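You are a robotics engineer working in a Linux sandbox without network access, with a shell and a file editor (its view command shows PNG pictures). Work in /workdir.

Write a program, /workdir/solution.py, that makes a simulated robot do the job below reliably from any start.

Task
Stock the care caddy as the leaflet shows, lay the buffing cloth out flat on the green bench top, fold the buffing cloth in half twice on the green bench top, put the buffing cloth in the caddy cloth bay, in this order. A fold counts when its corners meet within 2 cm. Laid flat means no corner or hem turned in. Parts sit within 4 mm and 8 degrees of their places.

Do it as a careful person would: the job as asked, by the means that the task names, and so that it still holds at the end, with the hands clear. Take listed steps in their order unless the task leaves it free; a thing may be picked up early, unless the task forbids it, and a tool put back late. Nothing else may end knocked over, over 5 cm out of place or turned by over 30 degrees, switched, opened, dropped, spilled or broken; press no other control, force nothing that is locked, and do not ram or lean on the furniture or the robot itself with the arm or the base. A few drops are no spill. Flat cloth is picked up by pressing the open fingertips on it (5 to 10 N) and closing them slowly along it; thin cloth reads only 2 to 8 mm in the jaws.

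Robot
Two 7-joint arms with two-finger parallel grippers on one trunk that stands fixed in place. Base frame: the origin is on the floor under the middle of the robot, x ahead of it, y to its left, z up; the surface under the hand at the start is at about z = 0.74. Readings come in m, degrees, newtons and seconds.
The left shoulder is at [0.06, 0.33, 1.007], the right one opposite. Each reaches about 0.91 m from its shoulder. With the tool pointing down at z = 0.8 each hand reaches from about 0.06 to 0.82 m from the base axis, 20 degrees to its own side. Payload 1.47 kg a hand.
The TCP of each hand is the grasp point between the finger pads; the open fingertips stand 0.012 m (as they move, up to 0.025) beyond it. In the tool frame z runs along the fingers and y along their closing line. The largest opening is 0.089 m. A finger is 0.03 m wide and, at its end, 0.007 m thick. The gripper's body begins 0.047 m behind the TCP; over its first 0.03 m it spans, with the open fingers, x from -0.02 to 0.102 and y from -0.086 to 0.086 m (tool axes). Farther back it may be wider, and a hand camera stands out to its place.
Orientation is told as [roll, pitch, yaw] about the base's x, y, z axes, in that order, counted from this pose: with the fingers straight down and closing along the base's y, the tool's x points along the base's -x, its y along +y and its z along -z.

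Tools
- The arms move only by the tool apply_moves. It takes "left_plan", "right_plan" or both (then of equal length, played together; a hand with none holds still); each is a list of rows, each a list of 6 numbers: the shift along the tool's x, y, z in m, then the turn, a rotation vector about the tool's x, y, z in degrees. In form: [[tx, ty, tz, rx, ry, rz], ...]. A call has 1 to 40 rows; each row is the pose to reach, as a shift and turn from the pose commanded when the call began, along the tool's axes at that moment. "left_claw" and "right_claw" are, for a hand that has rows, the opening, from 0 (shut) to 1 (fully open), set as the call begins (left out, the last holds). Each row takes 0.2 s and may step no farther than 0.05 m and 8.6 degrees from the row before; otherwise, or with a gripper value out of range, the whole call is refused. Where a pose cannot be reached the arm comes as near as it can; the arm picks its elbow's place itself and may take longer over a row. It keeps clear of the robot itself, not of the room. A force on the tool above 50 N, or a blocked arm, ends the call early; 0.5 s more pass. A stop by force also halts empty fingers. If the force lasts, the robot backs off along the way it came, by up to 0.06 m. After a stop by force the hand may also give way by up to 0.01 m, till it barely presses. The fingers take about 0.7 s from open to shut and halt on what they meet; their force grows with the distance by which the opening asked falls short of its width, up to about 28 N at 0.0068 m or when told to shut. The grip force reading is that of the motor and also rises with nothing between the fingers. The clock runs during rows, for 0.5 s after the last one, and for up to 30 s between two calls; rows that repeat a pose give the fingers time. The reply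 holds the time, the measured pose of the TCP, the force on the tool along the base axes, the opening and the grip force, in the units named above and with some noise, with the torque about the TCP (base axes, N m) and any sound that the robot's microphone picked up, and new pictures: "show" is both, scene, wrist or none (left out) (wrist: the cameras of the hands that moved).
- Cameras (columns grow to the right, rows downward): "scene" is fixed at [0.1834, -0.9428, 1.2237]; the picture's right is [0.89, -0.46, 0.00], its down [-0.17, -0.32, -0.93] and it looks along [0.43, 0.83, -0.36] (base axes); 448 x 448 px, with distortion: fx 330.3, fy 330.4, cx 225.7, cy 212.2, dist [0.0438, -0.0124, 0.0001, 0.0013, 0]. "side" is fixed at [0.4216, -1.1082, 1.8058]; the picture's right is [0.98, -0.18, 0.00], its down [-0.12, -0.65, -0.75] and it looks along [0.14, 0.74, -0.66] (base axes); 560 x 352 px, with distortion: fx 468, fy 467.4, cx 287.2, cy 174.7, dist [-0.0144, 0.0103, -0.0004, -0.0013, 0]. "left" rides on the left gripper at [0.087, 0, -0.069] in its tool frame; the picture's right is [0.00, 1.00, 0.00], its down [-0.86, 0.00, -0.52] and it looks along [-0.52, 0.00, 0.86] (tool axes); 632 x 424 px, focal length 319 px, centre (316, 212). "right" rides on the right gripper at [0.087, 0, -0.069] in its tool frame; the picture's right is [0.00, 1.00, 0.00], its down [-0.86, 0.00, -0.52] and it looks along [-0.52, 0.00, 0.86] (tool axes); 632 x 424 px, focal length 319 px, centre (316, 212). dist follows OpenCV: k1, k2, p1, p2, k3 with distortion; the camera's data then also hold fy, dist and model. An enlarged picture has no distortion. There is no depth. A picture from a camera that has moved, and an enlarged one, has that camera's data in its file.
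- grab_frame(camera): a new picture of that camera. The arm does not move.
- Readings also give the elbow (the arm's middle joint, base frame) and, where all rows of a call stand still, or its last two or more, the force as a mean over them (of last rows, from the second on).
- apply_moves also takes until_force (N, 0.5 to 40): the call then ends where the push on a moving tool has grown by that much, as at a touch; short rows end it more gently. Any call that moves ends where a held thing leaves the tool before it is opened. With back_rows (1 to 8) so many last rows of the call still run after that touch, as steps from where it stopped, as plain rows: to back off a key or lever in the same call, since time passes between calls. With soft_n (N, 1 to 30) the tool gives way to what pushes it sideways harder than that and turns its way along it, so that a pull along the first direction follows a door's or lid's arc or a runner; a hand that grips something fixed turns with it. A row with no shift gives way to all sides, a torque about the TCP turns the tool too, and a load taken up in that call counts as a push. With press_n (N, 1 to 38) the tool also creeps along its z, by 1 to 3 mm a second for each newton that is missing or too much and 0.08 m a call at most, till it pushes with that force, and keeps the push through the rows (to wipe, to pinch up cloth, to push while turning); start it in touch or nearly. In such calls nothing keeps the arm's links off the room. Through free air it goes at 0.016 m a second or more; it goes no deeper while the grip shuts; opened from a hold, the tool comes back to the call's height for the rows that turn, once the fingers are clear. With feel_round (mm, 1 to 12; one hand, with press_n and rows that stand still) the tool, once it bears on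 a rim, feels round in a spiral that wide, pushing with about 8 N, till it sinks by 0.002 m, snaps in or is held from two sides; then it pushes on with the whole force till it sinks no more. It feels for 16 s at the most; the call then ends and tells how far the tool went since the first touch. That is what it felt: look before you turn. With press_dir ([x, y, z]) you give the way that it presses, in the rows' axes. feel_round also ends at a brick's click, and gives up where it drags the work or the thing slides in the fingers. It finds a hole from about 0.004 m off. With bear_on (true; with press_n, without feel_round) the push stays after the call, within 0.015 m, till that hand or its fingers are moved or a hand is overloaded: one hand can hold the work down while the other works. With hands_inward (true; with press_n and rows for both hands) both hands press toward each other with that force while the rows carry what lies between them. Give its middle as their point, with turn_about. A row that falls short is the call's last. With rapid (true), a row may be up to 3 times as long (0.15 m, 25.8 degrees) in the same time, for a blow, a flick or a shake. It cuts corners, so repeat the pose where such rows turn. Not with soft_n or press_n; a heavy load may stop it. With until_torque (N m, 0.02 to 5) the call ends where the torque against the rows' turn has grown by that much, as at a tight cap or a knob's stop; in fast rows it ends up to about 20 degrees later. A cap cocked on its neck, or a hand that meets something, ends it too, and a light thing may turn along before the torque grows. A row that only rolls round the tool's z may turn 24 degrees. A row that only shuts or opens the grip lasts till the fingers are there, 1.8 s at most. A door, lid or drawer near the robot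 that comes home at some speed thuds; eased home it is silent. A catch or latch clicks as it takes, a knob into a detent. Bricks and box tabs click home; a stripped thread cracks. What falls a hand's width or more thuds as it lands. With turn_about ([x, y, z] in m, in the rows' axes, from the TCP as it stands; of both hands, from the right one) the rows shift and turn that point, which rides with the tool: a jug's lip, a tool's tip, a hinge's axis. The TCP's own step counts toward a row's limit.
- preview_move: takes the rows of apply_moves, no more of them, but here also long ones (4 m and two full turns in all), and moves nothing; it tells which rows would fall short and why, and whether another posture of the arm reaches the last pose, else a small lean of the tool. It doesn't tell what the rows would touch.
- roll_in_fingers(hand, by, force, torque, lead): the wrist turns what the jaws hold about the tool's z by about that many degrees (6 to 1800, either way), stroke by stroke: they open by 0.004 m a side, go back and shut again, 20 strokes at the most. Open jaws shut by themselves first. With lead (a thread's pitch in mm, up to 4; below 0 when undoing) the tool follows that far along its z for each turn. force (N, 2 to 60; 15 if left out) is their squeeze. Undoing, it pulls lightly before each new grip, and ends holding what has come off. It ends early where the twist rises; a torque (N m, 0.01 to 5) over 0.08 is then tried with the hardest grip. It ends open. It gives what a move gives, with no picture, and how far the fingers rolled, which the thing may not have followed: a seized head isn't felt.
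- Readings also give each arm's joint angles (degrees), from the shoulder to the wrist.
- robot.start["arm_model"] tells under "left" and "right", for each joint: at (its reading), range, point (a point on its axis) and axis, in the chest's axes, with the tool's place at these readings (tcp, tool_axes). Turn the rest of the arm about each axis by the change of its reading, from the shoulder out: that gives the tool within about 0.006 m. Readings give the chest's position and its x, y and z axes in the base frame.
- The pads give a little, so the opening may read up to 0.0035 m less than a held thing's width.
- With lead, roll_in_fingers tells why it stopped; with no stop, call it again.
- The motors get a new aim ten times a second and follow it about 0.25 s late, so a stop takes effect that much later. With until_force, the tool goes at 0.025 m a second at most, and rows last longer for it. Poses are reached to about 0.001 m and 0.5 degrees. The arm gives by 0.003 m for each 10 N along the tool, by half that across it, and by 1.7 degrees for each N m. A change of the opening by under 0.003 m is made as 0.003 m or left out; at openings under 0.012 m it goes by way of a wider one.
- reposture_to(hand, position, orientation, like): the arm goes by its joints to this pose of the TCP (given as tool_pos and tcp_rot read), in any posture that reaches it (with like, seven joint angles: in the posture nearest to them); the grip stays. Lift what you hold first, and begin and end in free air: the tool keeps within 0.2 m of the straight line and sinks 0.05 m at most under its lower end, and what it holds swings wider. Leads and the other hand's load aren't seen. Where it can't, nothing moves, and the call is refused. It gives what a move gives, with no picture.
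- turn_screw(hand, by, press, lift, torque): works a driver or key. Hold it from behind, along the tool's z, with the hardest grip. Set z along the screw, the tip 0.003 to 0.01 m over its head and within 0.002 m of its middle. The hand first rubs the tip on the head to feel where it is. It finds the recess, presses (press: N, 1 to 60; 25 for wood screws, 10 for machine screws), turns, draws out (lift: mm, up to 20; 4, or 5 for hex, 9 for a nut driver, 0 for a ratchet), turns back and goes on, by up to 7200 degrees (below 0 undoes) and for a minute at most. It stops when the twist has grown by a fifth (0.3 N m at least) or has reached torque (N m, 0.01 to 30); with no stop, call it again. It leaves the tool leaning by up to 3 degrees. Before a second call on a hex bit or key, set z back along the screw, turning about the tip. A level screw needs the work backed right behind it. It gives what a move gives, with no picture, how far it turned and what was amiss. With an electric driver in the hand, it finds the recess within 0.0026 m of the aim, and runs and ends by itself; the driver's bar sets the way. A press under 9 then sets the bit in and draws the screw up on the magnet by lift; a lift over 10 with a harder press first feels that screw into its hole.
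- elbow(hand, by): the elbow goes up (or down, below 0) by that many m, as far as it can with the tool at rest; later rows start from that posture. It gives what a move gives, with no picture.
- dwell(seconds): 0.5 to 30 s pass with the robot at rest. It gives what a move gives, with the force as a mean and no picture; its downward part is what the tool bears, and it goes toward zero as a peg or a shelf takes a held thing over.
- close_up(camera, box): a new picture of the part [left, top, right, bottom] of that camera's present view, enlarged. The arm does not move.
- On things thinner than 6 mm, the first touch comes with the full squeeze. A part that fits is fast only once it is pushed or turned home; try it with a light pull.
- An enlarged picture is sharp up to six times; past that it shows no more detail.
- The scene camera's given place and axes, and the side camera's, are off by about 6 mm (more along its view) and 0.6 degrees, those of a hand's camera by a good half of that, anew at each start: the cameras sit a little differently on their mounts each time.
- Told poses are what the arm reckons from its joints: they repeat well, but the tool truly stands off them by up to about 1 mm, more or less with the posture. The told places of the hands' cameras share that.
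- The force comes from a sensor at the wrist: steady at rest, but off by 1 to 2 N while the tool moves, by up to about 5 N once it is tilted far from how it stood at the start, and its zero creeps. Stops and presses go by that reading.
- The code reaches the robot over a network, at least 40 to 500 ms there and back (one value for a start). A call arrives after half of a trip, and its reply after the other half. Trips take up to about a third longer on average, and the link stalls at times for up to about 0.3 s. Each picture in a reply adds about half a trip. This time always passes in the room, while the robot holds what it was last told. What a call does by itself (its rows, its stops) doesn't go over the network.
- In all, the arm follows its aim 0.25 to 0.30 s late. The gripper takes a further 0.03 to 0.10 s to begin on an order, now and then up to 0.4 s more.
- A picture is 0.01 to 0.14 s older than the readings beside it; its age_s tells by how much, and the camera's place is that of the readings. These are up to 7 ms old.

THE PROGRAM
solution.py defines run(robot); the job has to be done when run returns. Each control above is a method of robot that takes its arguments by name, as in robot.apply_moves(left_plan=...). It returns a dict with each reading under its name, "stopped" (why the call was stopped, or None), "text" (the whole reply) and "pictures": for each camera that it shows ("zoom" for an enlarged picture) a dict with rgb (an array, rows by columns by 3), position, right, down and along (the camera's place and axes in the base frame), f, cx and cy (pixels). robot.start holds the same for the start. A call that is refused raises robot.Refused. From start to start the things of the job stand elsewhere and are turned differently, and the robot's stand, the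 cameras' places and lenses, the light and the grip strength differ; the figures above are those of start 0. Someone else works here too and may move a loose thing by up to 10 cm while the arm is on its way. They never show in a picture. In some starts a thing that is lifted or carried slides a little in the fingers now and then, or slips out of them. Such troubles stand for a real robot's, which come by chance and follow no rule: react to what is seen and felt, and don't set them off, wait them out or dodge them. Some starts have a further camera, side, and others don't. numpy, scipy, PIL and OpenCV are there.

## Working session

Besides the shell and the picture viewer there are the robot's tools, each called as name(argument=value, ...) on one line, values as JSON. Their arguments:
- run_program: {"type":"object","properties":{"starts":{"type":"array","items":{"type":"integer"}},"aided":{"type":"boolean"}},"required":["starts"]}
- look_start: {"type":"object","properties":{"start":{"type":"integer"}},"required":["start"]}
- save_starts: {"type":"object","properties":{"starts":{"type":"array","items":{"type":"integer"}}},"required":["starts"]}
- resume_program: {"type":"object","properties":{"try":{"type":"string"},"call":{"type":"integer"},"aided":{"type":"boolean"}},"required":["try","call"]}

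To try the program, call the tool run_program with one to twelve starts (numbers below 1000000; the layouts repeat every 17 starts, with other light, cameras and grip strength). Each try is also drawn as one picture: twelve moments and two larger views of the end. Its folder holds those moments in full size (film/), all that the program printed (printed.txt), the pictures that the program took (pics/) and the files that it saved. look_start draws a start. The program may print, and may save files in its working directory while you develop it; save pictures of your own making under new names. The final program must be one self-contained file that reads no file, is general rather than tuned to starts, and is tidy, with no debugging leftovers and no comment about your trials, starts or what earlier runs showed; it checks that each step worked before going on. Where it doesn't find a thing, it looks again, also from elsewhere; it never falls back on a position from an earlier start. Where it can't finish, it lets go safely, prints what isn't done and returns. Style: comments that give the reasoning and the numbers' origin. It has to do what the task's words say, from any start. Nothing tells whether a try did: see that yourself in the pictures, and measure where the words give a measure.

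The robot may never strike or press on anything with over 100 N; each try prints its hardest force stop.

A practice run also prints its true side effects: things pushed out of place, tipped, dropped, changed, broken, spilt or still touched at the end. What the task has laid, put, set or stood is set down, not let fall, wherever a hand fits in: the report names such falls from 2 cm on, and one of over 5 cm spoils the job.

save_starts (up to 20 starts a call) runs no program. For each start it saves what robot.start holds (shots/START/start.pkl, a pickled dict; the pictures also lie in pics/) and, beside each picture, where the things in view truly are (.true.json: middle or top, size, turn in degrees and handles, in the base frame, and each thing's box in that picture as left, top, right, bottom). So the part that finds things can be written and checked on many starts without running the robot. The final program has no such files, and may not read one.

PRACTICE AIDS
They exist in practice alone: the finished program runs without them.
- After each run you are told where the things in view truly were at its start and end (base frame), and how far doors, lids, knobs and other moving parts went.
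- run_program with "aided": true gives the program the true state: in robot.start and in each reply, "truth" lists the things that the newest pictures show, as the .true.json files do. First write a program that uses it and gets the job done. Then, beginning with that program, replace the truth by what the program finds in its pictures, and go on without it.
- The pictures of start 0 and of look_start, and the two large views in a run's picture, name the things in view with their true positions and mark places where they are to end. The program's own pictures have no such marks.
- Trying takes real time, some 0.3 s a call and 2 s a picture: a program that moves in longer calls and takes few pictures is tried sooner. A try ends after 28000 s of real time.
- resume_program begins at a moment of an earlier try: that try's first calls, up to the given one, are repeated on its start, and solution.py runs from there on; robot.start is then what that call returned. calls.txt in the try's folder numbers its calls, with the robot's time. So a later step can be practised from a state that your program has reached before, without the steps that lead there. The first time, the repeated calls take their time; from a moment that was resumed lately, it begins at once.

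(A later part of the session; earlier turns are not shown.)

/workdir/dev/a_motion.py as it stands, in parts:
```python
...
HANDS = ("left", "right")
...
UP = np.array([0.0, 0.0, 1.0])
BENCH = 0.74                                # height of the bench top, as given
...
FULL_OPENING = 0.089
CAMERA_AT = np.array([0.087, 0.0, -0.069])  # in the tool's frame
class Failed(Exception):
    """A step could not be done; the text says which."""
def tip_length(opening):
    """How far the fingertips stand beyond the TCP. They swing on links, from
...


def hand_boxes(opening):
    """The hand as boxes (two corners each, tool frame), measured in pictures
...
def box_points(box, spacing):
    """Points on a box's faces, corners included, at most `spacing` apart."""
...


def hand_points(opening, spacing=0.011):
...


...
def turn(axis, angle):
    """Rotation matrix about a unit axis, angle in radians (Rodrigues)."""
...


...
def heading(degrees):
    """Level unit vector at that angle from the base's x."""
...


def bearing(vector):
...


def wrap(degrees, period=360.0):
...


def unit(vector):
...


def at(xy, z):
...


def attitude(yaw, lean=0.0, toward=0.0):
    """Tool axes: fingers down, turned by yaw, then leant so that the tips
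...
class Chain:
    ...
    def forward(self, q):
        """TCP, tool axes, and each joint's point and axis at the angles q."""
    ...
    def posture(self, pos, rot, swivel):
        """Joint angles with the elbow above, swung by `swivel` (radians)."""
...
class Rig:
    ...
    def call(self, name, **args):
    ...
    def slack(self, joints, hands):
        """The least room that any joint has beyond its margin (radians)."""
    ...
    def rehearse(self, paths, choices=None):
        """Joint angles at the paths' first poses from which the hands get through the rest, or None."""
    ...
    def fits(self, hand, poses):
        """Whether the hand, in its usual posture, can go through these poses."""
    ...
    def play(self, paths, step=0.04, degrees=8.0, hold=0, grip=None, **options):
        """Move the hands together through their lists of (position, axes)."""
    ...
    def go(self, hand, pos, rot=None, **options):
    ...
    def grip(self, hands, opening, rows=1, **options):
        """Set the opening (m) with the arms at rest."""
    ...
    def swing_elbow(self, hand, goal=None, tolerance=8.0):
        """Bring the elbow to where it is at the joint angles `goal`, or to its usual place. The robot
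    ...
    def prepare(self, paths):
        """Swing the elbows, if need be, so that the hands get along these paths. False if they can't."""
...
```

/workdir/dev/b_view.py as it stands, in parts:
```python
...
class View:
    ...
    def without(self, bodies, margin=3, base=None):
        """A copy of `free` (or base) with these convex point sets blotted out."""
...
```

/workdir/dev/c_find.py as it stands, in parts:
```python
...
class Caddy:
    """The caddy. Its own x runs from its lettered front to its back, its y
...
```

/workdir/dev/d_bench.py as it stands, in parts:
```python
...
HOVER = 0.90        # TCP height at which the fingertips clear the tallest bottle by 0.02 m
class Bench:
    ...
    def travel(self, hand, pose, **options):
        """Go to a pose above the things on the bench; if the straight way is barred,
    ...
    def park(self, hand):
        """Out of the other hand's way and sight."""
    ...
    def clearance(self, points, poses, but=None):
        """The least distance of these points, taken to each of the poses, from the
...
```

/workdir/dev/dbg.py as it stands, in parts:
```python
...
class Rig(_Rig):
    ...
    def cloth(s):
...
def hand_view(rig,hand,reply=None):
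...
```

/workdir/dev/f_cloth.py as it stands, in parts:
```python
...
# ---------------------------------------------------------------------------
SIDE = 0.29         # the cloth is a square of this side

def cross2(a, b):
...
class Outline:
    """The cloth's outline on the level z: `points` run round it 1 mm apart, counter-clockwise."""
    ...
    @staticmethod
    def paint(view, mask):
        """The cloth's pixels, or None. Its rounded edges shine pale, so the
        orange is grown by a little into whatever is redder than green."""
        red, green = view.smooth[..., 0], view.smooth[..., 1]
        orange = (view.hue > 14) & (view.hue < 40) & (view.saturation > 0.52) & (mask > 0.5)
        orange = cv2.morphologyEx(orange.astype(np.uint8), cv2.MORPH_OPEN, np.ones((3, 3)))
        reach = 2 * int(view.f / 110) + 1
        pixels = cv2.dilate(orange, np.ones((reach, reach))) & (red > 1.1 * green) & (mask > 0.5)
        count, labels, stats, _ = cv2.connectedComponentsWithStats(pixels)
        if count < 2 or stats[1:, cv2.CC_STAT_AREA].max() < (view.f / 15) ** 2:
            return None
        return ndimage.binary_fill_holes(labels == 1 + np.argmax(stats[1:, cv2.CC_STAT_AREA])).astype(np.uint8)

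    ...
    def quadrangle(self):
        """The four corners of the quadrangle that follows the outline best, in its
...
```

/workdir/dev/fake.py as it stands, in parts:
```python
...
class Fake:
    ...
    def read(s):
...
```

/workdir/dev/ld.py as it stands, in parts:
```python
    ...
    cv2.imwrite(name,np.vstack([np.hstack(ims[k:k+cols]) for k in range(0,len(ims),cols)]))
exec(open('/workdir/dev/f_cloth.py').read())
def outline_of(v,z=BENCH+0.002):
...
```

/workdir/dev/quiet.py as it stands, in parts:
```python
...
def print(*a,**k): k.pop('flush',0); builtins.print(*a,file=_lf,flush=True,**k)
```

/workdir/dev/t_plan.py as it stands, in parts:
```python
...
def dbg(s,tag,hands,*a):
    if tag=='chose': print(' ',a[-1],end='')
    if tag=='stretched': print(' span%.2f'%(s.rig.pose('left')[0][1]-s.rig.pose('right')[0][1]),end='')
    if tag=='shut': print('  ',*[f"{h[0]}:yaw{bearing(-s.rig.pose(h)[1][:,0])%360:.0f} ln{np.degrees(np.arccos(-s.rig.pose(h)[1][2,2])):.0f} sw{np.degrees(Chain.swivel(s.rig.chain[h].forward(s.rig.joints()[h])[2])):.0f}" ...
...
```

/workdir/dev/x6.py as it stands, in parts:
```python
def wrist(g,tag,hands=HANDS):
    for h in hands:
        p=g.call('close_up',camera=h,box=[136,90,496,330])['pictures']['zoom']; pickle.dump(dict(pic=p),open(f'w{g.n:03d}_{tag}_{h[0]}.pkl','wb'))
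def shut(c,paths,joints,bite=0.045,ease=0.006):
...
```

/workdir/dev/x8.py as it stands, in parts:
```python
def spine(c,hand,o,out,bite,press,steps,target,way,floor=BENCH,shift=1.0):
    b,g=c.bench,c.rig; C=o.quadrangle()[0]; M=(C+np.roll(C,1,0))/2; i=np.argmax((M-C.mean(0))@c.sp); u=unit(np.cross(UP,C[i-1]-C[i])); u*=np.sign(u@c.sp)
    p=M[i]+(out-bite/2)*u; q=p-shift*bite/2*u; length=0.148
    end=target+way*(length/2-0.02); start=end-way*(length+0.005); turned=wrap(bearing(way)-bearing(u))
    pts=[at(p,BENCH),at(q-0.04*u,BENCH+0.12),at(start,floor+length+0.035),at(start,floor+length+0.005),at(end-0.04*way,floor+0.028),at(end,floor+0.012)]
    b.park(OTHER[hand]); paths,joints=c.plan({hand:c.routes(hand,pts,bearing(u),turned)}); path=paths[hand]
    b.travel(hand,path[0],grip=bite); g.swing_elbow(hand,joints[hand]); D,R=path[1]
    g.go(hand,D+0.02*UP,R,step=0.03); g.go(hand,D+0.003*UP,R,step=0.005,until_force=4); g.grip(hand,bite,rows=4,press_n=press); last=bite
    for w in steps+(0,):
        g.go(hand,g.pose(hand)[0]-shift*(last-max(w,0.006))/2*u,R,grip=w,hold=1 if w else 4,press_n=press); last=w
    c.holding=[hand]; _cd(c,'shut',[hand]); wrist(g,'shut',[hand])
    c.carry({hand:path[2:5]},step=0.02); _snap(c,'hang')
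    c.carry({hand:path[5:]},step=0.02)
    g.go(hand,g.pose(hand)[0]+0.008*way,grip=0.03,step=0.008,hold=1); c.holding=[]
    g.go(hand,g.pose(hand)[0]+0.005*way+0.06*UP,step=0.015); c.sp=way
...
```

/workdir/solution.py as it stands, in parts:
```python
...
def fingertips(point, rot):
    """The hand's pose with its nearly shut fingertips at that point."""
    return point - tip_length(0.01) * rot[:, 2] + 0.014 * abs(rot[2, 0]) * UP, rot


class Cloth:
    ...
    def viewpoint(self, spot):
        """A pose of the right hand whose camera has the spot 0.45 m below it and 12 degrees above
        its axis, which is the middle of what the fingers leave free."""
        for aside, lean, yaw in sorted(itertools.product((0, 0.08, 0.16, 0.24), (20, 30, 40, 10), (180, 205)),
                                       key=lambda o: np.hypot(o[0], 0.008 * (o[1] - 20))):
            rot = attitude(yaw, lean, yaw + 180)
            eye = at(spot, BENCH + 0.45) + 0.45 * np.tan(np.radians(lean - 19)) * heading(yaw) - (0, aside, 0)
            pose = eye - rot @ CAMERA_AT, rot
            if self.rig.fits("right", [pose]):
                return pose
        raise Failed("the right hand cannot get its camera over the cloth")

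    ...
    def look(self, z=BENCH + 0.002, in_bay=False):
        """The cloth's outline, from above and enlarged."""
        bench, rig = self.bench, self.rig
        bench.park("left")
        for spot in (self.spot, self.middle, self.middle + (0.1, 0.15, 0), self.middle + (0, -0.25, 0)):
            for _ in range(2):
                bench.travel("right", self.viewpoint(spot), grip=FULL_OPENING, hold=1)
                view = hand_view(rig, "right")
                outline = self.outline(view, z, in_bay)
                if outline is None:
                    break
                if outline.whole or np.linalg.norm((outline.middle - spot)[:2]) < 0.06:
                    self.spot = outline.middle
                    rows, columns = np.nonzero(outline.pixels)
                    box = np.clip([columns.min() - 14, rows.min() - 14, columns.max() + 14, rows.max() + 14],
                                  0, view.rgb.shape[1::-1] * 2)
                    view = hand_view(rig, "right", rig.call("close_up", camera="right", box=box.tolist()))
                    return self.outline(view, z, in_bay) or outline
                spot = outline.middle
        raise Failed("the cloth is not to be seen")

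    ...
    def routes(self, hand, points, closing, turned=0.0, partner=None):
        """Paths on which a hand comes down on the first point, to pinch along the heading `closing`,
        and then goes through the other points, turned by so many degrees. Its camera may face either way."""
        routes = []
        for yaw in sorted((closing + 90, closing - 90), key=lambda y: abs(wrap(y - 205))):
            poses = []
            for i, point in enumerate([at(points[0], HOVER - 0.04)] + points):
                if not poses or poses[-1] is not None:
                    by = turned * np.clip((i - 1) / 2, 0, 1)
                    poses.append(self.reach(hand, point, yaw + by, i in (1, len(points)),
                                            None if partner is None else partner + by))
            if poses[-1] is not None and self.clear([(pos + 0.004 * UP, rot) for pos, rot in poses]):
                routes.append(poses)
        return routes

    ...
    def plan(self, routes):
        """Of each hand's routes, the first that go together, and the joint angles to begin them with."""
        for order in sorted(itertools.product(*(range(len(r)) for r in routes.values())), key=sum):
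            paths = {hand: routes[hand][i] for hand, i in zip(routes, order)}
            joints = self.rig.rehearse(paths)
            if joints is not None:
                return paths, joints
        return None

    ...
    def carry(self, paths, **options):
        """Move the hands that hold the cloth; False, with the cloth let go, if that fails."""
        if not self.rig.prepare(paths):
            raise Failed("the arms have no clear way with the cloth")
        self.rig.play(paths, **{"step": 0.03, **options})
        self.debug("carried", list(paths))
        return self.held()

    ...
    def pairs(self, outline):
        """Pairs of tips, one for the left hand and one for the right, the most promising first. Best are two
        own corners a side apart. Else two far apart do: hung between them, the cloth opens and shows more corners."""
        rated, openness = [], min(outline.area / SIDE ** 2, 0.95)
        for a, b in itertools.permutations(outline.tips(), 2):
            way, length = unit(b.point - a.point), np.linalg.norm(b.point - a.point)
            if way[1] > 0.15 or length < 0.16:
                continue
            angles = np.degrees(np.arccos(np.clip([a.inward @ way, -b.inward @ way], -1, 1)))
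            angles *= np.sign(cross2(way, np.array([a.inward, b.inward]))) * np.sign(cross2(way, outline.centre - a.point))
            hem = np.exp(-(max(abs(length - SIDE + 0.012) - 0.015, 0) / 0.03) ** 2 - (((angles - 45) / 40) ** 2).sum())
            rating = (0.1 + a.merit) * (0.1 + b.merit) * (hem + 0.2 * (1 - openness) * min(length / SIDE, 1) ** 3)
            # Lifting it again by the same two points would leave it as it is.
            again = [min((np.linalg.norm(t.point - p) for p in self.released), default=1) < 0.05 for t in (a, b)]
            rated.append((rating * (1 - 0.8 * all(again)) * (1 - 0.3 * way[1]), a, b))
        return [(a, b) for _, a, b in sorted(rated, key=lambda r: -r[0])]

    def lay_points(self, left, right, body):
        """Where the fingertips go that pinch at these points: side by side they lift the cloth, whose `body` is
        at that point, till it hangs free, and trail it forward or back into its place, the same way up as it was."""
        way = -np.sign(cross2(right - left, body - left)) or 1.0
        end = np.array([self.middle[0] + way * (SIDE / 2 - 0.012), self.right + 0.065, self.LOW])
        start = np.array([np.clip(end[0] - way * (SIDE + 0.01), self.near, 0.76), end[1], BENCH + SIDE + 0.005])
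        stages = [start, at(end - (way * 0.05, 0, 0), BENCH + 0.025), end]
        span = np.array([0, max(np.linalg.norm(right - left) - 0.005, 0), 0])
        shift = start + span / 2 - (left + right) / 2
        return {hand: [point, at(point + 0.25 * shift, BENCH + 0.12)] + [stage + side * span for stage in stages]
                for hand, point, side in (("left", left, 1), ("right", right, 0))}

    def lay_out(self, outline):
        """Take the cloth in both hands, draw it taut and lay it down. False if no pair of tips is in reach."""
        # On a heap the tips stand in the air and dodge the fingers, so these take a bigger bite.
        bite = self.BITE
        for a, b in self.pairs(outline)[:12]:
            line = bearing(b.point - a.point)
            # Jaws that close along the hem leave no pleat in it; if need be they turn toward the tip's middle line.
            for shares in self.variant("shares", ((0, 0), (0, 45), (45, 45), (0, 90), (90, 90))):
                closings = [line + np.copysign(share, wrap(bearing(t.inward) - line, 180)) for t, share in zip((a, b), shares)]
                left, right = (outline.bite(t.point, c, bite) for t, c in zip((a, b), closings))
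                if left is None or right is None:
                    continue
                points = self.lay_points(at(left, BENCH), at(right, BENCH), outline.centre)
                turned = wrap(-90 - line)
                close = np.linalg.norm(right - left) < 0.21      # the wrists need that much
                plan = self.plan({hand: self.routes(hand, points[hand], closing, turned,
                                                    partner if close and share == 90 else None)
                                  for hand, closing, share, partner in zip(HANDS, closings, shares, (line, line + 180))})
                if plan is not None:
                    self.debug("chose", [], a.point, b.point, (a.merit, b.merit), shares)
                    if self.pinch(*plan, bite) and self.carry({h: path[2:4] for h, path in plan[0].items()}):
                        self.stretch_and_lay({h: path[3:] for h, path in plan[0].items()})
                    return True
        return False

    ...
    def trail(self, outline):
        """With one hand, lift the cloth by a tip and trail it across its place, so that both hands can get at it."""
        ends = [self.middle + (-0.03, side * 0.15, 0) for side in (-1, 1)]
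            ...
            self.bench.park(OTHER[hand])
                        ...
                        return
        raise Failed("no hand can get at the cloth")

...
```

```bash
cd /workdir; cp -r dev dev_bak2; cat > dev/g_cloth.py <<'EOF'


# ---------------------------------------------------------------------------
# Handling the cloth
# ---------------------------------------------------------------------------
def fingertips(point, rot):
    """The hand's pose with its nearly shut fingertips at that point."""
    return point - tip_length(0.01) * rot[:, 2] + 0.014 * abs(rot[2, 0]) * UP, rot


class Cloth:
    """Lays the cloth flat, folds it and puts it away, with a look at it between any two moves.

    Every move ends with the cloth trailing behind the hands. What trails comes to lie straight,
    and the part in the jaws never has to turn over, which would leave a hem turned in."""

    BITE = 0.045        # the fingers are set down this far apart: a shorter span will not buckle
    PRESS = 7.0         # N, of the 5 to 10 that the task gives
    LAYER = 0.0026      # what the jaws read on a pleat, for each layer in it

    def __init__(self, bench):
        self.bench, self.rig = bench, bench.rig
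        # The cloth's place is between the caddy and the wall, so far back
        # that it stays on the bench if it slips from the fingers.
        caddy = bench.caddy
        self.right = max(caddy.point((s * Caddy.HALF[0], Caddy.HALF[1]), 0)[1] for s in (1, -1))
        self.front = bench.front if bench.front is not None else caddy.pose[0] - 0.25
        self.near = max(self.front + 0.04, 0.32)
        self.middle = np.array([self.near + SIDE / 2, self.right + 0.025 + SIDE / 2, BENCH])
        self.spot = self.middle + (0.06, 0.05, 0)      # where to look for it first
        self.holding = []       # the hands that have it
        self.spent = []         # pairs of points by which it was last laid, or could not be taken
        self.folds = None       # how often it has been folded since it lay flat; None if it is in disorder

    # -- seeing -------------------------------------------------------------------
    def viewpoint(self, spot):
        """A pose of the right hand whose camera has the spot half a metre below it and
        12 degrees above its axis, which is the middle of what the fingers leave free."""
        options = itertools.product((0, 0.08, 0.16, 0.24), (20, 30, 40, 10), (0.52, 0.45), (180, 205))
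        for aside, lean, height, yaw in sorted(options, key=lambda o: np.hypot(o[0], 0.008 * (o[1] - 20)) - o[2]):
            rot = attitude(yaw, lean, yaw + 180)
            eye = at(spot, BENCH + height) + height * np.tan(np.radians(lean - 19)) * heading(yaw) - (0, aside, 0)
            pose = eye - rot @ CAMERA_AT, rot
            if self.rig.fits("right", [pose]):
                return pose
        raise Failed("the right hand cannot get its camera over the cloth")

    def outline(self, view, z):
        pos, rot = self.rig.pose("left")
        hand = [pos + box_points(box, 0.05) @ rot.T for box in hand_boxes(self.rig.opening("left"))]
        mask = view.without(hand, base=self.bench.mask(view))
        pixels = Outline.paint(view, mask, view.without([self.bench.caddy.corners()], base=np.ones_like(mask)) == 0)
        return None if pixels is None else Outline(view, pixels, mask, z)

    def look(self):
        """The cloth's outline, from above and enlarged."""
        bench, rig = self.bench, self.rig
        bench.park("left")
        z = BENCH + (0.002, 0.004, 0.008)[self.folds or 0]      # the height of its edges
        for spot in (self.spot, self.middle, self.middle + (0.1, 0.15, 0), self.middle + (0, -0.25, 0)):
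            for last in (False, False, True):
                bench.travel("right", self.viewpoint(spot), grip=FULL_OPENING, hold=1)
                view = hand_view(rig, "right")
                outline = self.outline(view, z)
                if outline is None:
                    break
                if outline.whole or last or np.linalg.norm((outline.middle - spot)[:2]) < 0.02:
                    self.spot = outline.middle
                    rows, columns = np.nonzero(outline.pixels)
                    box = np.clip([columns.min() - 14, rows.min() - 14, columns.max() + 14, rows.max() + 14],
                                  0, view.rgb.shape[1::-1] * 2)
                    view = hand_view(rig, "right", rig.call("close_up", camera="right", box=box.tolist()))
                    return self.outline(view, z) or outline
                spot = outline.middle
        raise Failed("the cloth is not to be seen")

    @staticmethod
    def neat(outline, folds):
        """Whether this is the outline of the cloth lying flat (0), or in half once or twice. A hem
        turned in makes a side short. Corners 0.02 m apart make a side of the fold 0.01 m long."""
        corners, stray = outline.quadrangle()
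        sides = np.linalg.norm(corners - np.roll(corners, 1, 0), axis=1)
        sizes = SIDE * np.array([(1, 1, 1, 1), (1, 0.5, 1, 0.5), (0.5, 0.5, 0.5, 0.5)][folds])
        off = min(np.abs(sides - np.roll(sizes, shift)).max() for shift in (0, 1))
        skew = abs(np.linalg.norm(corners[0] - corners[2]) - np.linalg.norm(corners[1] - corners[3]))
        return outline.whole and stray < 0.011 and off < 0.01 and skew < 0.02

    # -- planning the hands' moves ----------------------------------------------------
    def reach(self, hand, point, yaw, partner=None):
        """The pose with the fingertips at the point, leant as little as the arm's reach allows. Low down
        both fingertips have to be level, so it leans only about the closing line. With the other hand close
        by at the heading `partner`, the wrist leans away from it. None if out of reach."""
        rig, outward = self.rig, at(point - self.rig.chain[hand].shoulder, 0)
        toward = bearing(outward) + 180 * (np.linalg.norm(outward) < 0.45) if partner is None else partner
        if point[2] < BENCH + 0.04:
            toward = yaw + 180 * (abs(wrap(toward - yaw)) > 90)
        for lean in (0, 10, 20, 30, 40)[partner is not None:]:
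            pose = fingertips(point, attitude(yaw, lean, toward))
            q = rig.chain[hand].posture(*pose, rig.SWIVELS[hand][0])
            if q is not None and rig.slack({hand: q}, [hand]) > 0.04:
                return pose
        return None

    def routes(self, hand, points, closing, turned=0.0, partner=None):
        """Paths on which a hand comes down on the first point, to pinch along the heading `closing`,
        and then goes through the other points, turned by so many degrees. Its camera may face either way."""
        routes = []
        for yaw in sorted((closing + 90, closing - 90), key=lambda y: abs(wrap(y - 205))):
            poses = []
            for i, point in enumerate([at(points[0], HOVER - 0.04)] + points):
                if not poses or poses[-1] is not None:
                    by = turned * np.clip((i - 1) / 2, 0, 1)
                    poses.append(self.reach(hand, point, yaw + by, None if partner is None else partner + by))
            if poses[-1] is not None and points[0][0] > self.front + 0.01 and self.clear(poses):
                routes.append(poses)
        return sorted(routes, key=lambda poses: round(poses[1][1][2, 2], 1))       # the more upright first

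    def clear(self, poses):
        return self.bench.clearance(hand_points(self.BITE, 0.02), [(pos + 0.004 * UP, rot) for pos, rot in poses]) > 0.002

    def plan(self, routes):
        """Of each hand's routes, the first that go together, and the joint angles to begin them with."""
        for order in sorted(itertools.product(*(range(len(r)) for r in routes.values())), key=sum):
            paths = {hand: routes[hand][i] for hand, i in zip(routes, order)}
            joints = self.rig.rehearse(paths)
            if joints is not None:
                return paths, joints
        return None

    # -- making them ------------------------------------------------------------------
    def press_on(self, paths, joints, bite=BITE, press=PRESS):
        """Set the open fingertips on the cloth, at the paths' second poses."""
        bench, rig = self.bench, self.rig
        hands = [hand for hand in HANDS[::-1] if hand in paths]

        def bring(order):
            for hand in order:
                bench.travel(hand, paths[hand][0], grip=bite)
                rig.swing_elbow(hand, joints[hand])

        try:
            bring(hands)
        except Failed:      # the hand that came first is in the other's way
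            bench.park("right")
            bring(hands[::-1])
        for height, options in ((0.02, {"step": 0.03}), (0.003, {"step": 0.005, "until_force": 4})):
            rig.play({hand: [(paths[hand][1][0] + height * UP, paths[hand][1][1])] for hand in hands}, **options)
        self.holding = hands
        rig.grip(hands, bite, rows=4, press_n=press)

    def shut(self, layers=1, press=PRESS):
        """Pinch up the cloth. False, with the cloth smoothed down again, if a hand has fewer layers
        than that, or only the bare hem, which would slip out."""
        self.rig.grip(self.holding, 0.0, rows=5, press_n=press)
        self.debug("shut", self.holding)
        if self.held(layers):
            return True
        self.let_go(press_n=3)
        return False

    def held(self, layers=1):
        return all(self.rig.opening(hand) > (layers - 0.3) * self.LAYER for hand in self.holding)

    def carry(self, paths, step=0.02):
        """Move the hands that hold the cloth. Where it slips from one, they go on all the same:
        every path ends with the cloth on the bench, well back from the edge."""
        for _ in range(3):
            if not self.rig.prepare(paths):
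                raise Failed("the arms have no clear way with the cloth")
            stopped = self.rig.play(paths, step=step)["stopped"]
            self.debug("carried", list(paths))
            if not stopped:
                return
            if self.held():
                break
            paths = {hand: path[-2:] for hand, path in paths.items()}
        raise Failed("an arm was stopped with the cloth")

    def let_go(self, shifts=None, opening=BITE, **options):
        """Open the hands, shifting each by its vector meanwhile, and lift them off."""
        rig, hands = self.rig, self.holding
        self.debug("laid", hands)
        poses = {hand: rig.pose(hand) for hand in hands}
        if options:
            rig.grip(hands, 0.0, rows=3, **options)
            poses = {hand: rig.pose(hand) for hand in hands}
        rig.play({hand: [(pos + (shifts[hand] if shifts else 0), rot)] for hand, (pos, rot) in poses.items()},
                 step=0.008, grip=opening, hold=1, **options)
        self.holding = []
        self.debug("open", hands)
        rig.play({hand: [(rig.pose(hand)[0] + 0.05 * UP, rig.pose(hand)[1])] for hand in hands}, step=0.02)

    def set_down(self):
        """After a move that broke off: lower what the hands still hold, and let it go."""
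        rig = self.rig
        for hand in self.holding:
            pos, rot = rig.pose(hand)
            floor = max(self.bench.caddy.height(pos), BENCH) + 0.04
            path = {hand: [fingertips(at((max(pos[0], self.near + 0.03), pos[1]), floor), rot)]}
            if path[hand][0][0][2] < pos[2] and rig.prepare(path):
                rig.play(path, step=0.02)
        if self.holding:
            self.let_go()

    def fingertip(self, hand):
        pos, rot = self.rig.pose(hand)
        return pos + tip_length(0.01) * rot[:, 2]

    # -- laying it out flat -----------------------------------------------------------
    def pairs(self, outline):
        """Pairs of tips, one for the left hand and one for the right, the most promising first. Best are two
        own corners a side apart. Else two far apart do: hung between them, the cloth opens and shows more corners."""
        rated, openness = [], min(outline.area / SIDE ** 2, 0.95)
        for a, b in itertools.permutations(outline.tips(), 2):
            way, length = unit(b.point - a.point), np.linalg.norm(b.point - a.point)
            if way[1] > 0.15 or length < 0.16:
                continue
            angles = np.degrees(np.arccos(np.clip([a.inward @ way, -b.inward @ way], -1, 1)))
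            angles *= np.sign(cross2(way, np.array([a.inward, b.inward]))) * np.sign(cross2(way, outline.centre - a.point))
            hem = np.exp(-(max(abs(length - SIDE + 0.012) - 0.015, 0) / 0.03) ** 2 - (((angles - 45) / 40) ** 2).sum())
            rating = (0.1 + a.merit) * (0.1 + b.merit) * (hem + 0.2 * (1 - openness) * min(length / SIDE, 1) ** 3)
            rated.append((rating * 0.25 ** self.tries(a, b) * (1 - 0.3 * way[1]), a, b))
        return [(a, b) for _, a, b in sorted(rated, key=lambda r: -r[0])]

    def tries(self, a, b):
        return sum(max(np.linalg.norm(a.point - p), np.linalg.norm(b.point - q)) < 0.06 for p, q in self.spent)

    def lay_points(self, left, right, body):
        """Where the fingertips go that pinch at these points: side by side they lift the cloth, whose `body` is
        at that point, till it hangs free, and trail it forward or back into its place, the same way up as it was."""
        way = -np.sign(cross2(right - left, body - left)) or 1.0
        end = np.array([self.middle[0] + way * (SIDE / 2 - 0.015), self.right + 0.066, BENCH + 0.005])
        start = at((max(end[0] - way * SIDE, self.near), end[1]), BENCH + SIDE + 0.005)
        stages = [start, at(end - (way * 0.05, 0, 0), BENCH + 0.025), end]
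        # The pleats take up cloth from between the hands, so these draw together by as much.
        span = np.array([0, np.linalg.norm(right - left) - 0.016, 0])
        shift = start + span / 2 - (left + right) / 2
        return {hand: [point, at(point + 0.25 * shift + (0.5 - side) * 0.016 * unit(left - right) * -1 * -1, BENCH + 0.12)]
                + [stage + side * span for stage in stages] + [end + side * span + (0, (side - 0.5) * 0.04, 0)]
                for hand, point, side in (("left", left, 1), ("right", right, 0))}

    def lay_out(self, outline):
        """Take the cloth in both hands, draw it taut and lay it down. False if no pair of tips is in reach."""
        for a, b in self.pairs(outline)[:12]:
            line = bearing(b.point - a.point)
            # Jaws that close along the hem leave it flat; if need be they turn toward the tip's middle, or across.
            for turns in ((0, 0), (0, 45), (45, 45), (0, 90), (90, 90)):
                closings = [line + np.copysign(by, wrap(bearing(t.inward) - line, 180)) for t, by in zip((a, b), turns)]
                left, right = (outline.bite(t.point, c, self.BITE) for t, c in zip((a, b), closings))
                if left is None or right is None:
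                    continue
                points = self.lay_points(at(left, BENCH), at(right, BENCH), outline.centre)
                close = np.linalg.norm(right - left) < 0.215      # upright, the wrists need that much
                plan = self.plan({hand: self.routes(hand, points[hand], closing, wrap(-90 - line),
                                                    partner if close and by == 90 else None)
                                  for hand, closing, by, partner in zip(HANDS, closings, turns, (line, line + 180))})
                if plan is not None:
                    self.debug("chose", [], a.point, b.point, (a.merit, b.merit), np.array(turns) / 1e3)
                    self.spent.append((a.point, b.point))
                    self.press_on(*plan)
                    if self.shut():
                        self.stretch_and_lay(plan[0])
                    return True
        return False

    def stretch_and_lay(self, paths):
        """Lift the cloth; the left hand draws it taut, as far as the wall lets it; then both lay it down."""
        rig, (pos, rot) = self.rig, paths["left"][3]

        def widened(by):
            return {"left": [(p + (0, by, 0), r) for p, r in paths["left"][3:]], "right": paths["right"][3:]}

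        self.carry({hand: path[2:4] for hand, path in paths.items()}, step=0.03)
        most = min(1.3 * SIDE - (pos[1] - paths["right"][3][0][1]), 0.2)
        most = next((by for by in np.arange(most, 0, -0.02) if rig.rehearse(widened(by))), 0.0)
        if most and self.held() and rig.prepare({"left": widened(most)["left"][:1]}):
            rig.go("left", pos + (0, most, 0), rot, step=0.005, until_force=2.0)
        self.debug("stretched", HANDS)
        # Eased by 4 mm, the hem lands straight but not under strain.
        paths = widened(max(rig.pose("left")[0][1] - pos[1] - 0.004, 0))
        self.carry({hand: path[:-1] for hand, path in paths.items()}, step=0.03)
        self.spot, self.spent = self.middle, [[self.fingertip(hand) for hand in HANDS]]
        # Pressing on it as they open and part, the fingers iron out their pleats.
        self.let_go({hand: at(path[-1][0] - path[-2][0], 0) for hand, path in paths.items()}, press_n=3)

    def trail(self, outline, points, press=PRESS):
        """With one hand, lift the cloth near one of these points and trail it across its place."""
        self.bench.park("right")
        ends = [self.middle + (-0.03, side * 0.13, 0) for side in (-1, 1)]
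        for place, closing in itertools.product(points, (90, 0, 45, 135)):
            point = outline.bite(place, closing, self.BITE)
            for hand, (start, end) in zip(HANDS, (ends, ends[::-1])) if point is not None else ():
                point[2] = self.bench.caddy.height(point)
                stages = [point, at(point, BENCH + 0.2), at(start, BENCH + 0.33), at(end, BENCH + 0.008)]
                plan = self.plan({hand: self.routes(hand, stages, closing, wrap(90 - closing, 180))})
                if plan is not None:
                    self.debug("trail", [], point)
                    self.press_on(*plan, press=press)
                    if self.shut(press=press):
                        self.carry({hand: plan[0][hand][2:]}, step=0.03)
                        self.let_go()
                        self.spot, self.spent = self.middle, []
                    return
        raise Failed("no hand can get at the cloth")

    # -- folding ----------------------------------------------------------------------
    @staticmethod
    def hang_points(point, aside, target, way):
        """Where the fingertips go that have pinched a fold at the point: up, till both halves hang free, and
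        along `way` till these lie round the target. The hand is `aside` of the fold's middle, and has 0.02 m in its jaws."""
        end = target + aside + way * (SIDE / 4 - 0.02)
        start = end - way * (SIDE / 2 + 0.01)
        return [point, at(point, BENCH + 0.12), at(start, max(target[2] + SIDE / 2 + 0.008, BENCH + SIDE / 2 + 0.01)),
                end - 0.04 * way + 0.028 * UP, end + 0.01 * UP]

    def lay_fold(self, paths, way, target):
        self.carry({hand: path[2:] for hand, path in paths.items()})
        self.spot = target
        # Going on a little as they open, the fingers tip the fold over forward.
        self.let_go({hand: 0.012 * way for hand in paths}, opening=0.032)

    def first_fold(self, outline):
        """Both hands pinch up the cloth's middle line at its ends, so that the hems fall together."""
        target = np.array([self.near + 0.1, self.middle[1], BENCH])
        corners = outline.quadrangle()[0]
        middles = (corners + np.roll(corners, 1, 0)) / 2
        lines = sorted((sorted(middles[i::2], key=lambda p: -p[1]) for i in (0, 1)), key=lambda l: l[1][1] - l[0][1])
        for (left, right), way in itertools.product(lines, (heading(180), heading(0))):
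            along = unit(left - right)
            half = np.linalg.norm(left - right) / 2 - 0.016
            plan = self.plan({hand: self.routes(hand, self.hang_points(at((left + right) / 2 + side * half * along, BENCH),
                                                                       side * (half - 0.002) * heading(90), target, way),
                                                bearing(along) + 90, wrap(90 - bearing(along)))
                              for hand, side in zip(HANDS, (1, -1))})
            if plan is not None:
                self.press_on(*plan)
                if self.shut():
                    self.folds = 1
                    self.lay_fold(plan[0], way, target)
                return
        raise Failed("the hands cannot get at the cloth's middle line")

    def second_fold(self, outline):
        """Doubled, it is stiff enough for one hand, which pinches up both layers in the middle."""
        self.bench.park("right")
        target = np.array([self.near + 0.1, self.right + 0.15, BENCH])
        corners = outline.quadrangle()[0]
        along = unit(max((corners[i + 1] - corners[i] + corners[i - 2] - corners[i - 1] for i in (0, 1)), key=np.linalg.norm))
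        for way, hand in itertools.product((heading(90), heading(-90)), HANDS):
            along *= np.sign(along @ way) or 1
            # The half that comes to lie on top has 6 mm farther to go round the fold.
            point = at(corners.mean(0) - 0.003 * along, BENCH)
            plan = self.plan({hand: self.routes(hand, self.hang_points(point, 0, target, way),
                                                bearing(along), wrap(bearing(way) - bearing(along)))})
            if plan is not None:
                self.press_on(*plan, bite=0.05)
                if self.shut(layers=2):
                    self.folds, self.spine = 2, way
                    self.lay_fold(plan[0], way, target)
                return
        raise Failed("no hand can get at the folded cloth's middle")

    def put_away(self, outline):
        """Take the folded cloth by its last fold, which holds all four layers together, and trail it into the bay.
        A pinch from above would get the top layer only, so one finger stands beside it and scoops it up."""
        bench, rig, bite = self.bench, self.rig, 0.04
        bench.park("right")
        corners = outline.quadrangle()[0]
        middles = (corners + np.roll(corners, 1, 0)) / 2
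        i = np.argmax(middles @ self.spine)
        out = unit(np.cross(corners[i] - corners[i - 1], UP))
        point = at(middles[i] + (0.006 - bite / 2) * out, BENCH)
        target = bench.caddy.point(Caddy.BAY, Caddy.BAY_FLOOR)
        ways = np.degrees(bench.caddy.pose[2]) + np.arange(0, 360, 90)
        for way, hand in itertools.product(sorted(ways, key=lambda w: abs(wrap(w - bearing(out)))), HANDS[::-1]):
            points = self.hang_points(point, 0, target, heading(way))
            points[1:2] = [at(point - 0.06 * out, BENCH + 0.13), at(points[2], Caddy.RIM + SIDE / 2 + 0.015)]
            plan = self.plan({hand: self.routes(hand, points, bearing(out), wrap(way - bearing(out)))})
            if plan is not None:
                self.press_on(*plan, bite=bite, press=5)
                # The hand follows the outer finger, so that the inner one stays put and drags no layer along.
                for opening in (0.028, 0.016, 0.0):
                    pos, rot = rig.pose(hand)
                    rig.go(hand, pos - 0.006 * out, rot, grip=opening, hold=1, press_n=5)
                if self.shut(layers=2, press=5):
                    self.spine = heading(way)
                    self.lay_fold(plan[0], self.spine, target)
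                return
        raise Failed("no hand can take the folded cloth to the bay")

    def in_bay(self, outline):
        caddy = self.bench.caddy
        local = (np.c_[outline.points, np.zeros(len(outline.points))] - caddy.point(Caddy.BAY, 0)) @ turn(UP, caddy.pose[2])
        return np.abs(local).max() < Caddy.BAY_HALF + 0.002

    # -- the whole of it ----------------------------------------------------------------
    def stow(self):
        """Each look decides the next move. A fold that came out untidy is opened and laid flat again."""
        lays = 0
        for _ in range(self.variant("rounds", 40)):
            try:
                outline = self.look()
                spoilt = self.folds is not None and not self.neat(outline, self.folds)
                if self.folds is None or spoilt:
                    self.folds = 0 if self.neat(outline, 0) else None
                self.debug("sides", [], outline)
                if self.folds == 2 and self.in_bay(outline):
                    return
                if self.folds is not None:
                    lays = 0
                    (self.first_fold, self.second_fold, self.put_away)[self.folds](outline)
                elif spoilt or lays == 8:
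                    # A light pinch takes the top layer alone, and the rest falls open.
                    lays = 0
                    self.trail(outline, [outline.centre], press=3)
                else:
                    lays += 1
                    if not self.lay_out(outline):
                        tips = sorted(outline.tips(), key=lambda t: -np.linalg.norm(t.point - outline.centre) - 0.05 * t.merit)
                        self.trail(outline, [tip.point for tip in tips] + [outline.centre])
            except Failed as trouble:
                print(f"With the cloth: {trouble}.")
                self.set_down()
        raise Failed("the cloth is not folded and in its bay")
EOF
python3 - <<'EOF'
p='/workdir/dev/g_cloth.py'; s=open(p).read()
s=s.replace("(0.5 - side) * 0.016 * unit(left - right) * -1 * -1","(0.5 - side) * 0.016 * unit(left - right)")
open(p,'w').write(s)
p='/workdir/dev/f_cloth.py'; s=open(p).read()
s=s.replace("SIDE = 0.29         # the cloth is a square of this side","SIDE = 0.294        # the cloth is a square of this side (measured in pictures)")
s=s.replace('''    def paint(view, mask):
        """The cloth's pixels, or None. Its rounded edges shine pale, so the
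        orange is grown by a little into whatever is redder than green."""
        red, green = view.smooth[..., 0], view.smooth[..., 1]
        orange = (view.hue > 14) & (view.hue < 40) & (view.saturation > 0.52) & (mask > 0.5)
        orange = cv2.morphologyEx(orange.astype(np.uint8), cv2.MORPH_OPEN, np.ones((3, 3)))
        reach = 2 * int(view.f / 110) + 1
        pixels = cv2.dilate(orange, np.ones((reach, reach))) & (red > 1.1 * green) & (mask > 0.5)
''','''    def paint(view, mask, wood):
        """The cloth's pixels, or None. Its rounded edges shine pale, so the orange is grown by a little
        into whatever is redder than green. The caddy's `wood` has the same hue, but not half the colour."""
        red, green, blue = cv2.split(view.smooth)
        orange = (view.hue > 14) & (view.hue < 40) & (view.saturation > 0.52) & (mask > 0.5)
        pure = orange & (view.saturation > 0.8) & (red - blue > 0.9)
        if not pure.any():
            return None
        orange &= ~wood | ((view.saturation > 0.7) & (red - blue > 0.55 * np.median((red - blue)[pure])))
        orange = cv2.morphologyEx(orange.astype(np.uint8), cv2.MORPH_OPEN, np.ones((3, 3)))
        reach = 2 * int(view.f / 110) + 1
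        pixels = orange | (cv2.dilate(orange, np.ones((reach, reach))) & (red > 1.1 * green) & (mask > 0.5) & ~wood)
''')
open(p,'w').write(s)
EOF
grep -n "class Caddy" -A62 dev/c_find.py
```

```text
92:class Caddy:
93-    """The caddy. Its own x runs from its lettered front to its back, its y
94-    from the pockets to the cloth bay; the pose is x, y and yaw of its middle."""
95-
96-    HALF, TOP = (0.100, 0.166), BENCH + 0.034
97-    BAY, BAY_HALF, BAY_FLOOR = (0.0, 0.066), 0.094, BENCH + 0.006
98-    ROUND = {"polish": (0.066, -0.128, 0.020), "oil": (0.066, -0.060, 0.016),      # x, y, radius
99-             "paste": (0.000, -0.128, 0.025), "strings": (0.004, -0.060, 0.012),
100-             "brush": (-0.060, -0.058, 0.010)}
101-    SLOT = (-0.066, -0.126, 0.011, 0.026)                                          # x, y, half sides
102-
103-    def __init__(self, pose):
104-        self.pose = np.array(pose, float)
105-
106-    def point(self, xy, z):
107-        return at(self.pose[:2], z) + self.axes() @ at(xy, 0)
108-
109-    def axes(self):
110-        return turn(UP, self.pose[2])
111-
112-    def height(self, points):
113-        """The level of what lies under these points: the bench, the caddy's top or its bay."""
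114-        local = ((points - self.point((0, 0), 0)) @ self.axes())[..., :2]
115-        return np.where((np.abs(local - self.BAY) < self.BAY_HALF).all(-1), self.BAY_FLOOR,
116-                        np.where((np.abs(local) < self.HALF).all(-1), self.TOP, BENCH))
117-
118-    def distance(self, points):
119-        """From the caddy, whose bay is hollow."""
120-        solid = Block(self.point((0, 0), BENCH), self.axes(), (*self.HALF, self.TOP - BENCH))
121-        local = ((points - self.point(self.BAY, 0)) @ self.axes())
122-        hollow = np.minimum(self.BAY_HALF - np.abs(local[..., :2]).max(-1), local[..., 2] - self.BAY_FLOOR)
123-        return np.maximum(solid.distance(points), hollow)
124-
125-    @classmethod
126-    def rectangle(cls, x, y, a, b, spacing):
127-        sides = []
128-        for s in (1, -1):
129-            sides.append(line_outline((x + s * a, y - b, cls.TOP), (x + s * a, y + b, cls.TOP),
130-                                      (s, 0, 0), int(2 * b / spacing)))
131-            sides.append(line_outline((x - a, y + s * b, cls.TOP), (x + a, y + s * b, cls.TOP),
132-                                      (0, s, 0), int(2 * a / spacing)))
133-        return joined(sides)
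134-
135-    @classmethod
136-    def rims(cls, filled=()):
137-        """Outlines of the empty pockets and of the bay's side toward them."""
138-        rims = [circle_outline((x, y, cls.TOP), r, 36)
139-                for name, (x, y, r) in cls.ROUND.items() if name not in filled]
140-        if "eraser" not in filled:
141-            rims.append(cls.rectangle(*cls.SLOT, 0.0035))
142-        y = cls.BAY[1] - cls.BAY_HALF
143-        return joined(rims + [line_outline((-0.09, y, cls.TOP), (0.09, y, cls.TOP), (0, -1, 0), 24)])
144-
145-    @classmethod
146-    def find(cls, views, near=None):
147-        """A wooden oblong with something else round it, and dark pockets at one end."""
148-        outline, outward = cls.rectangle(0, 0, *cls.HALF, 0.03)
149-        inner, outer = outline[:, 0] - 0.006 * outward, outline[:, 0] + 0.008 * outward
150-        rims, away = cls.rims()
151-        rims, away = rims[::5, 0], away[::5]
152-
153-        def score(poses):
154-            total = 0
```

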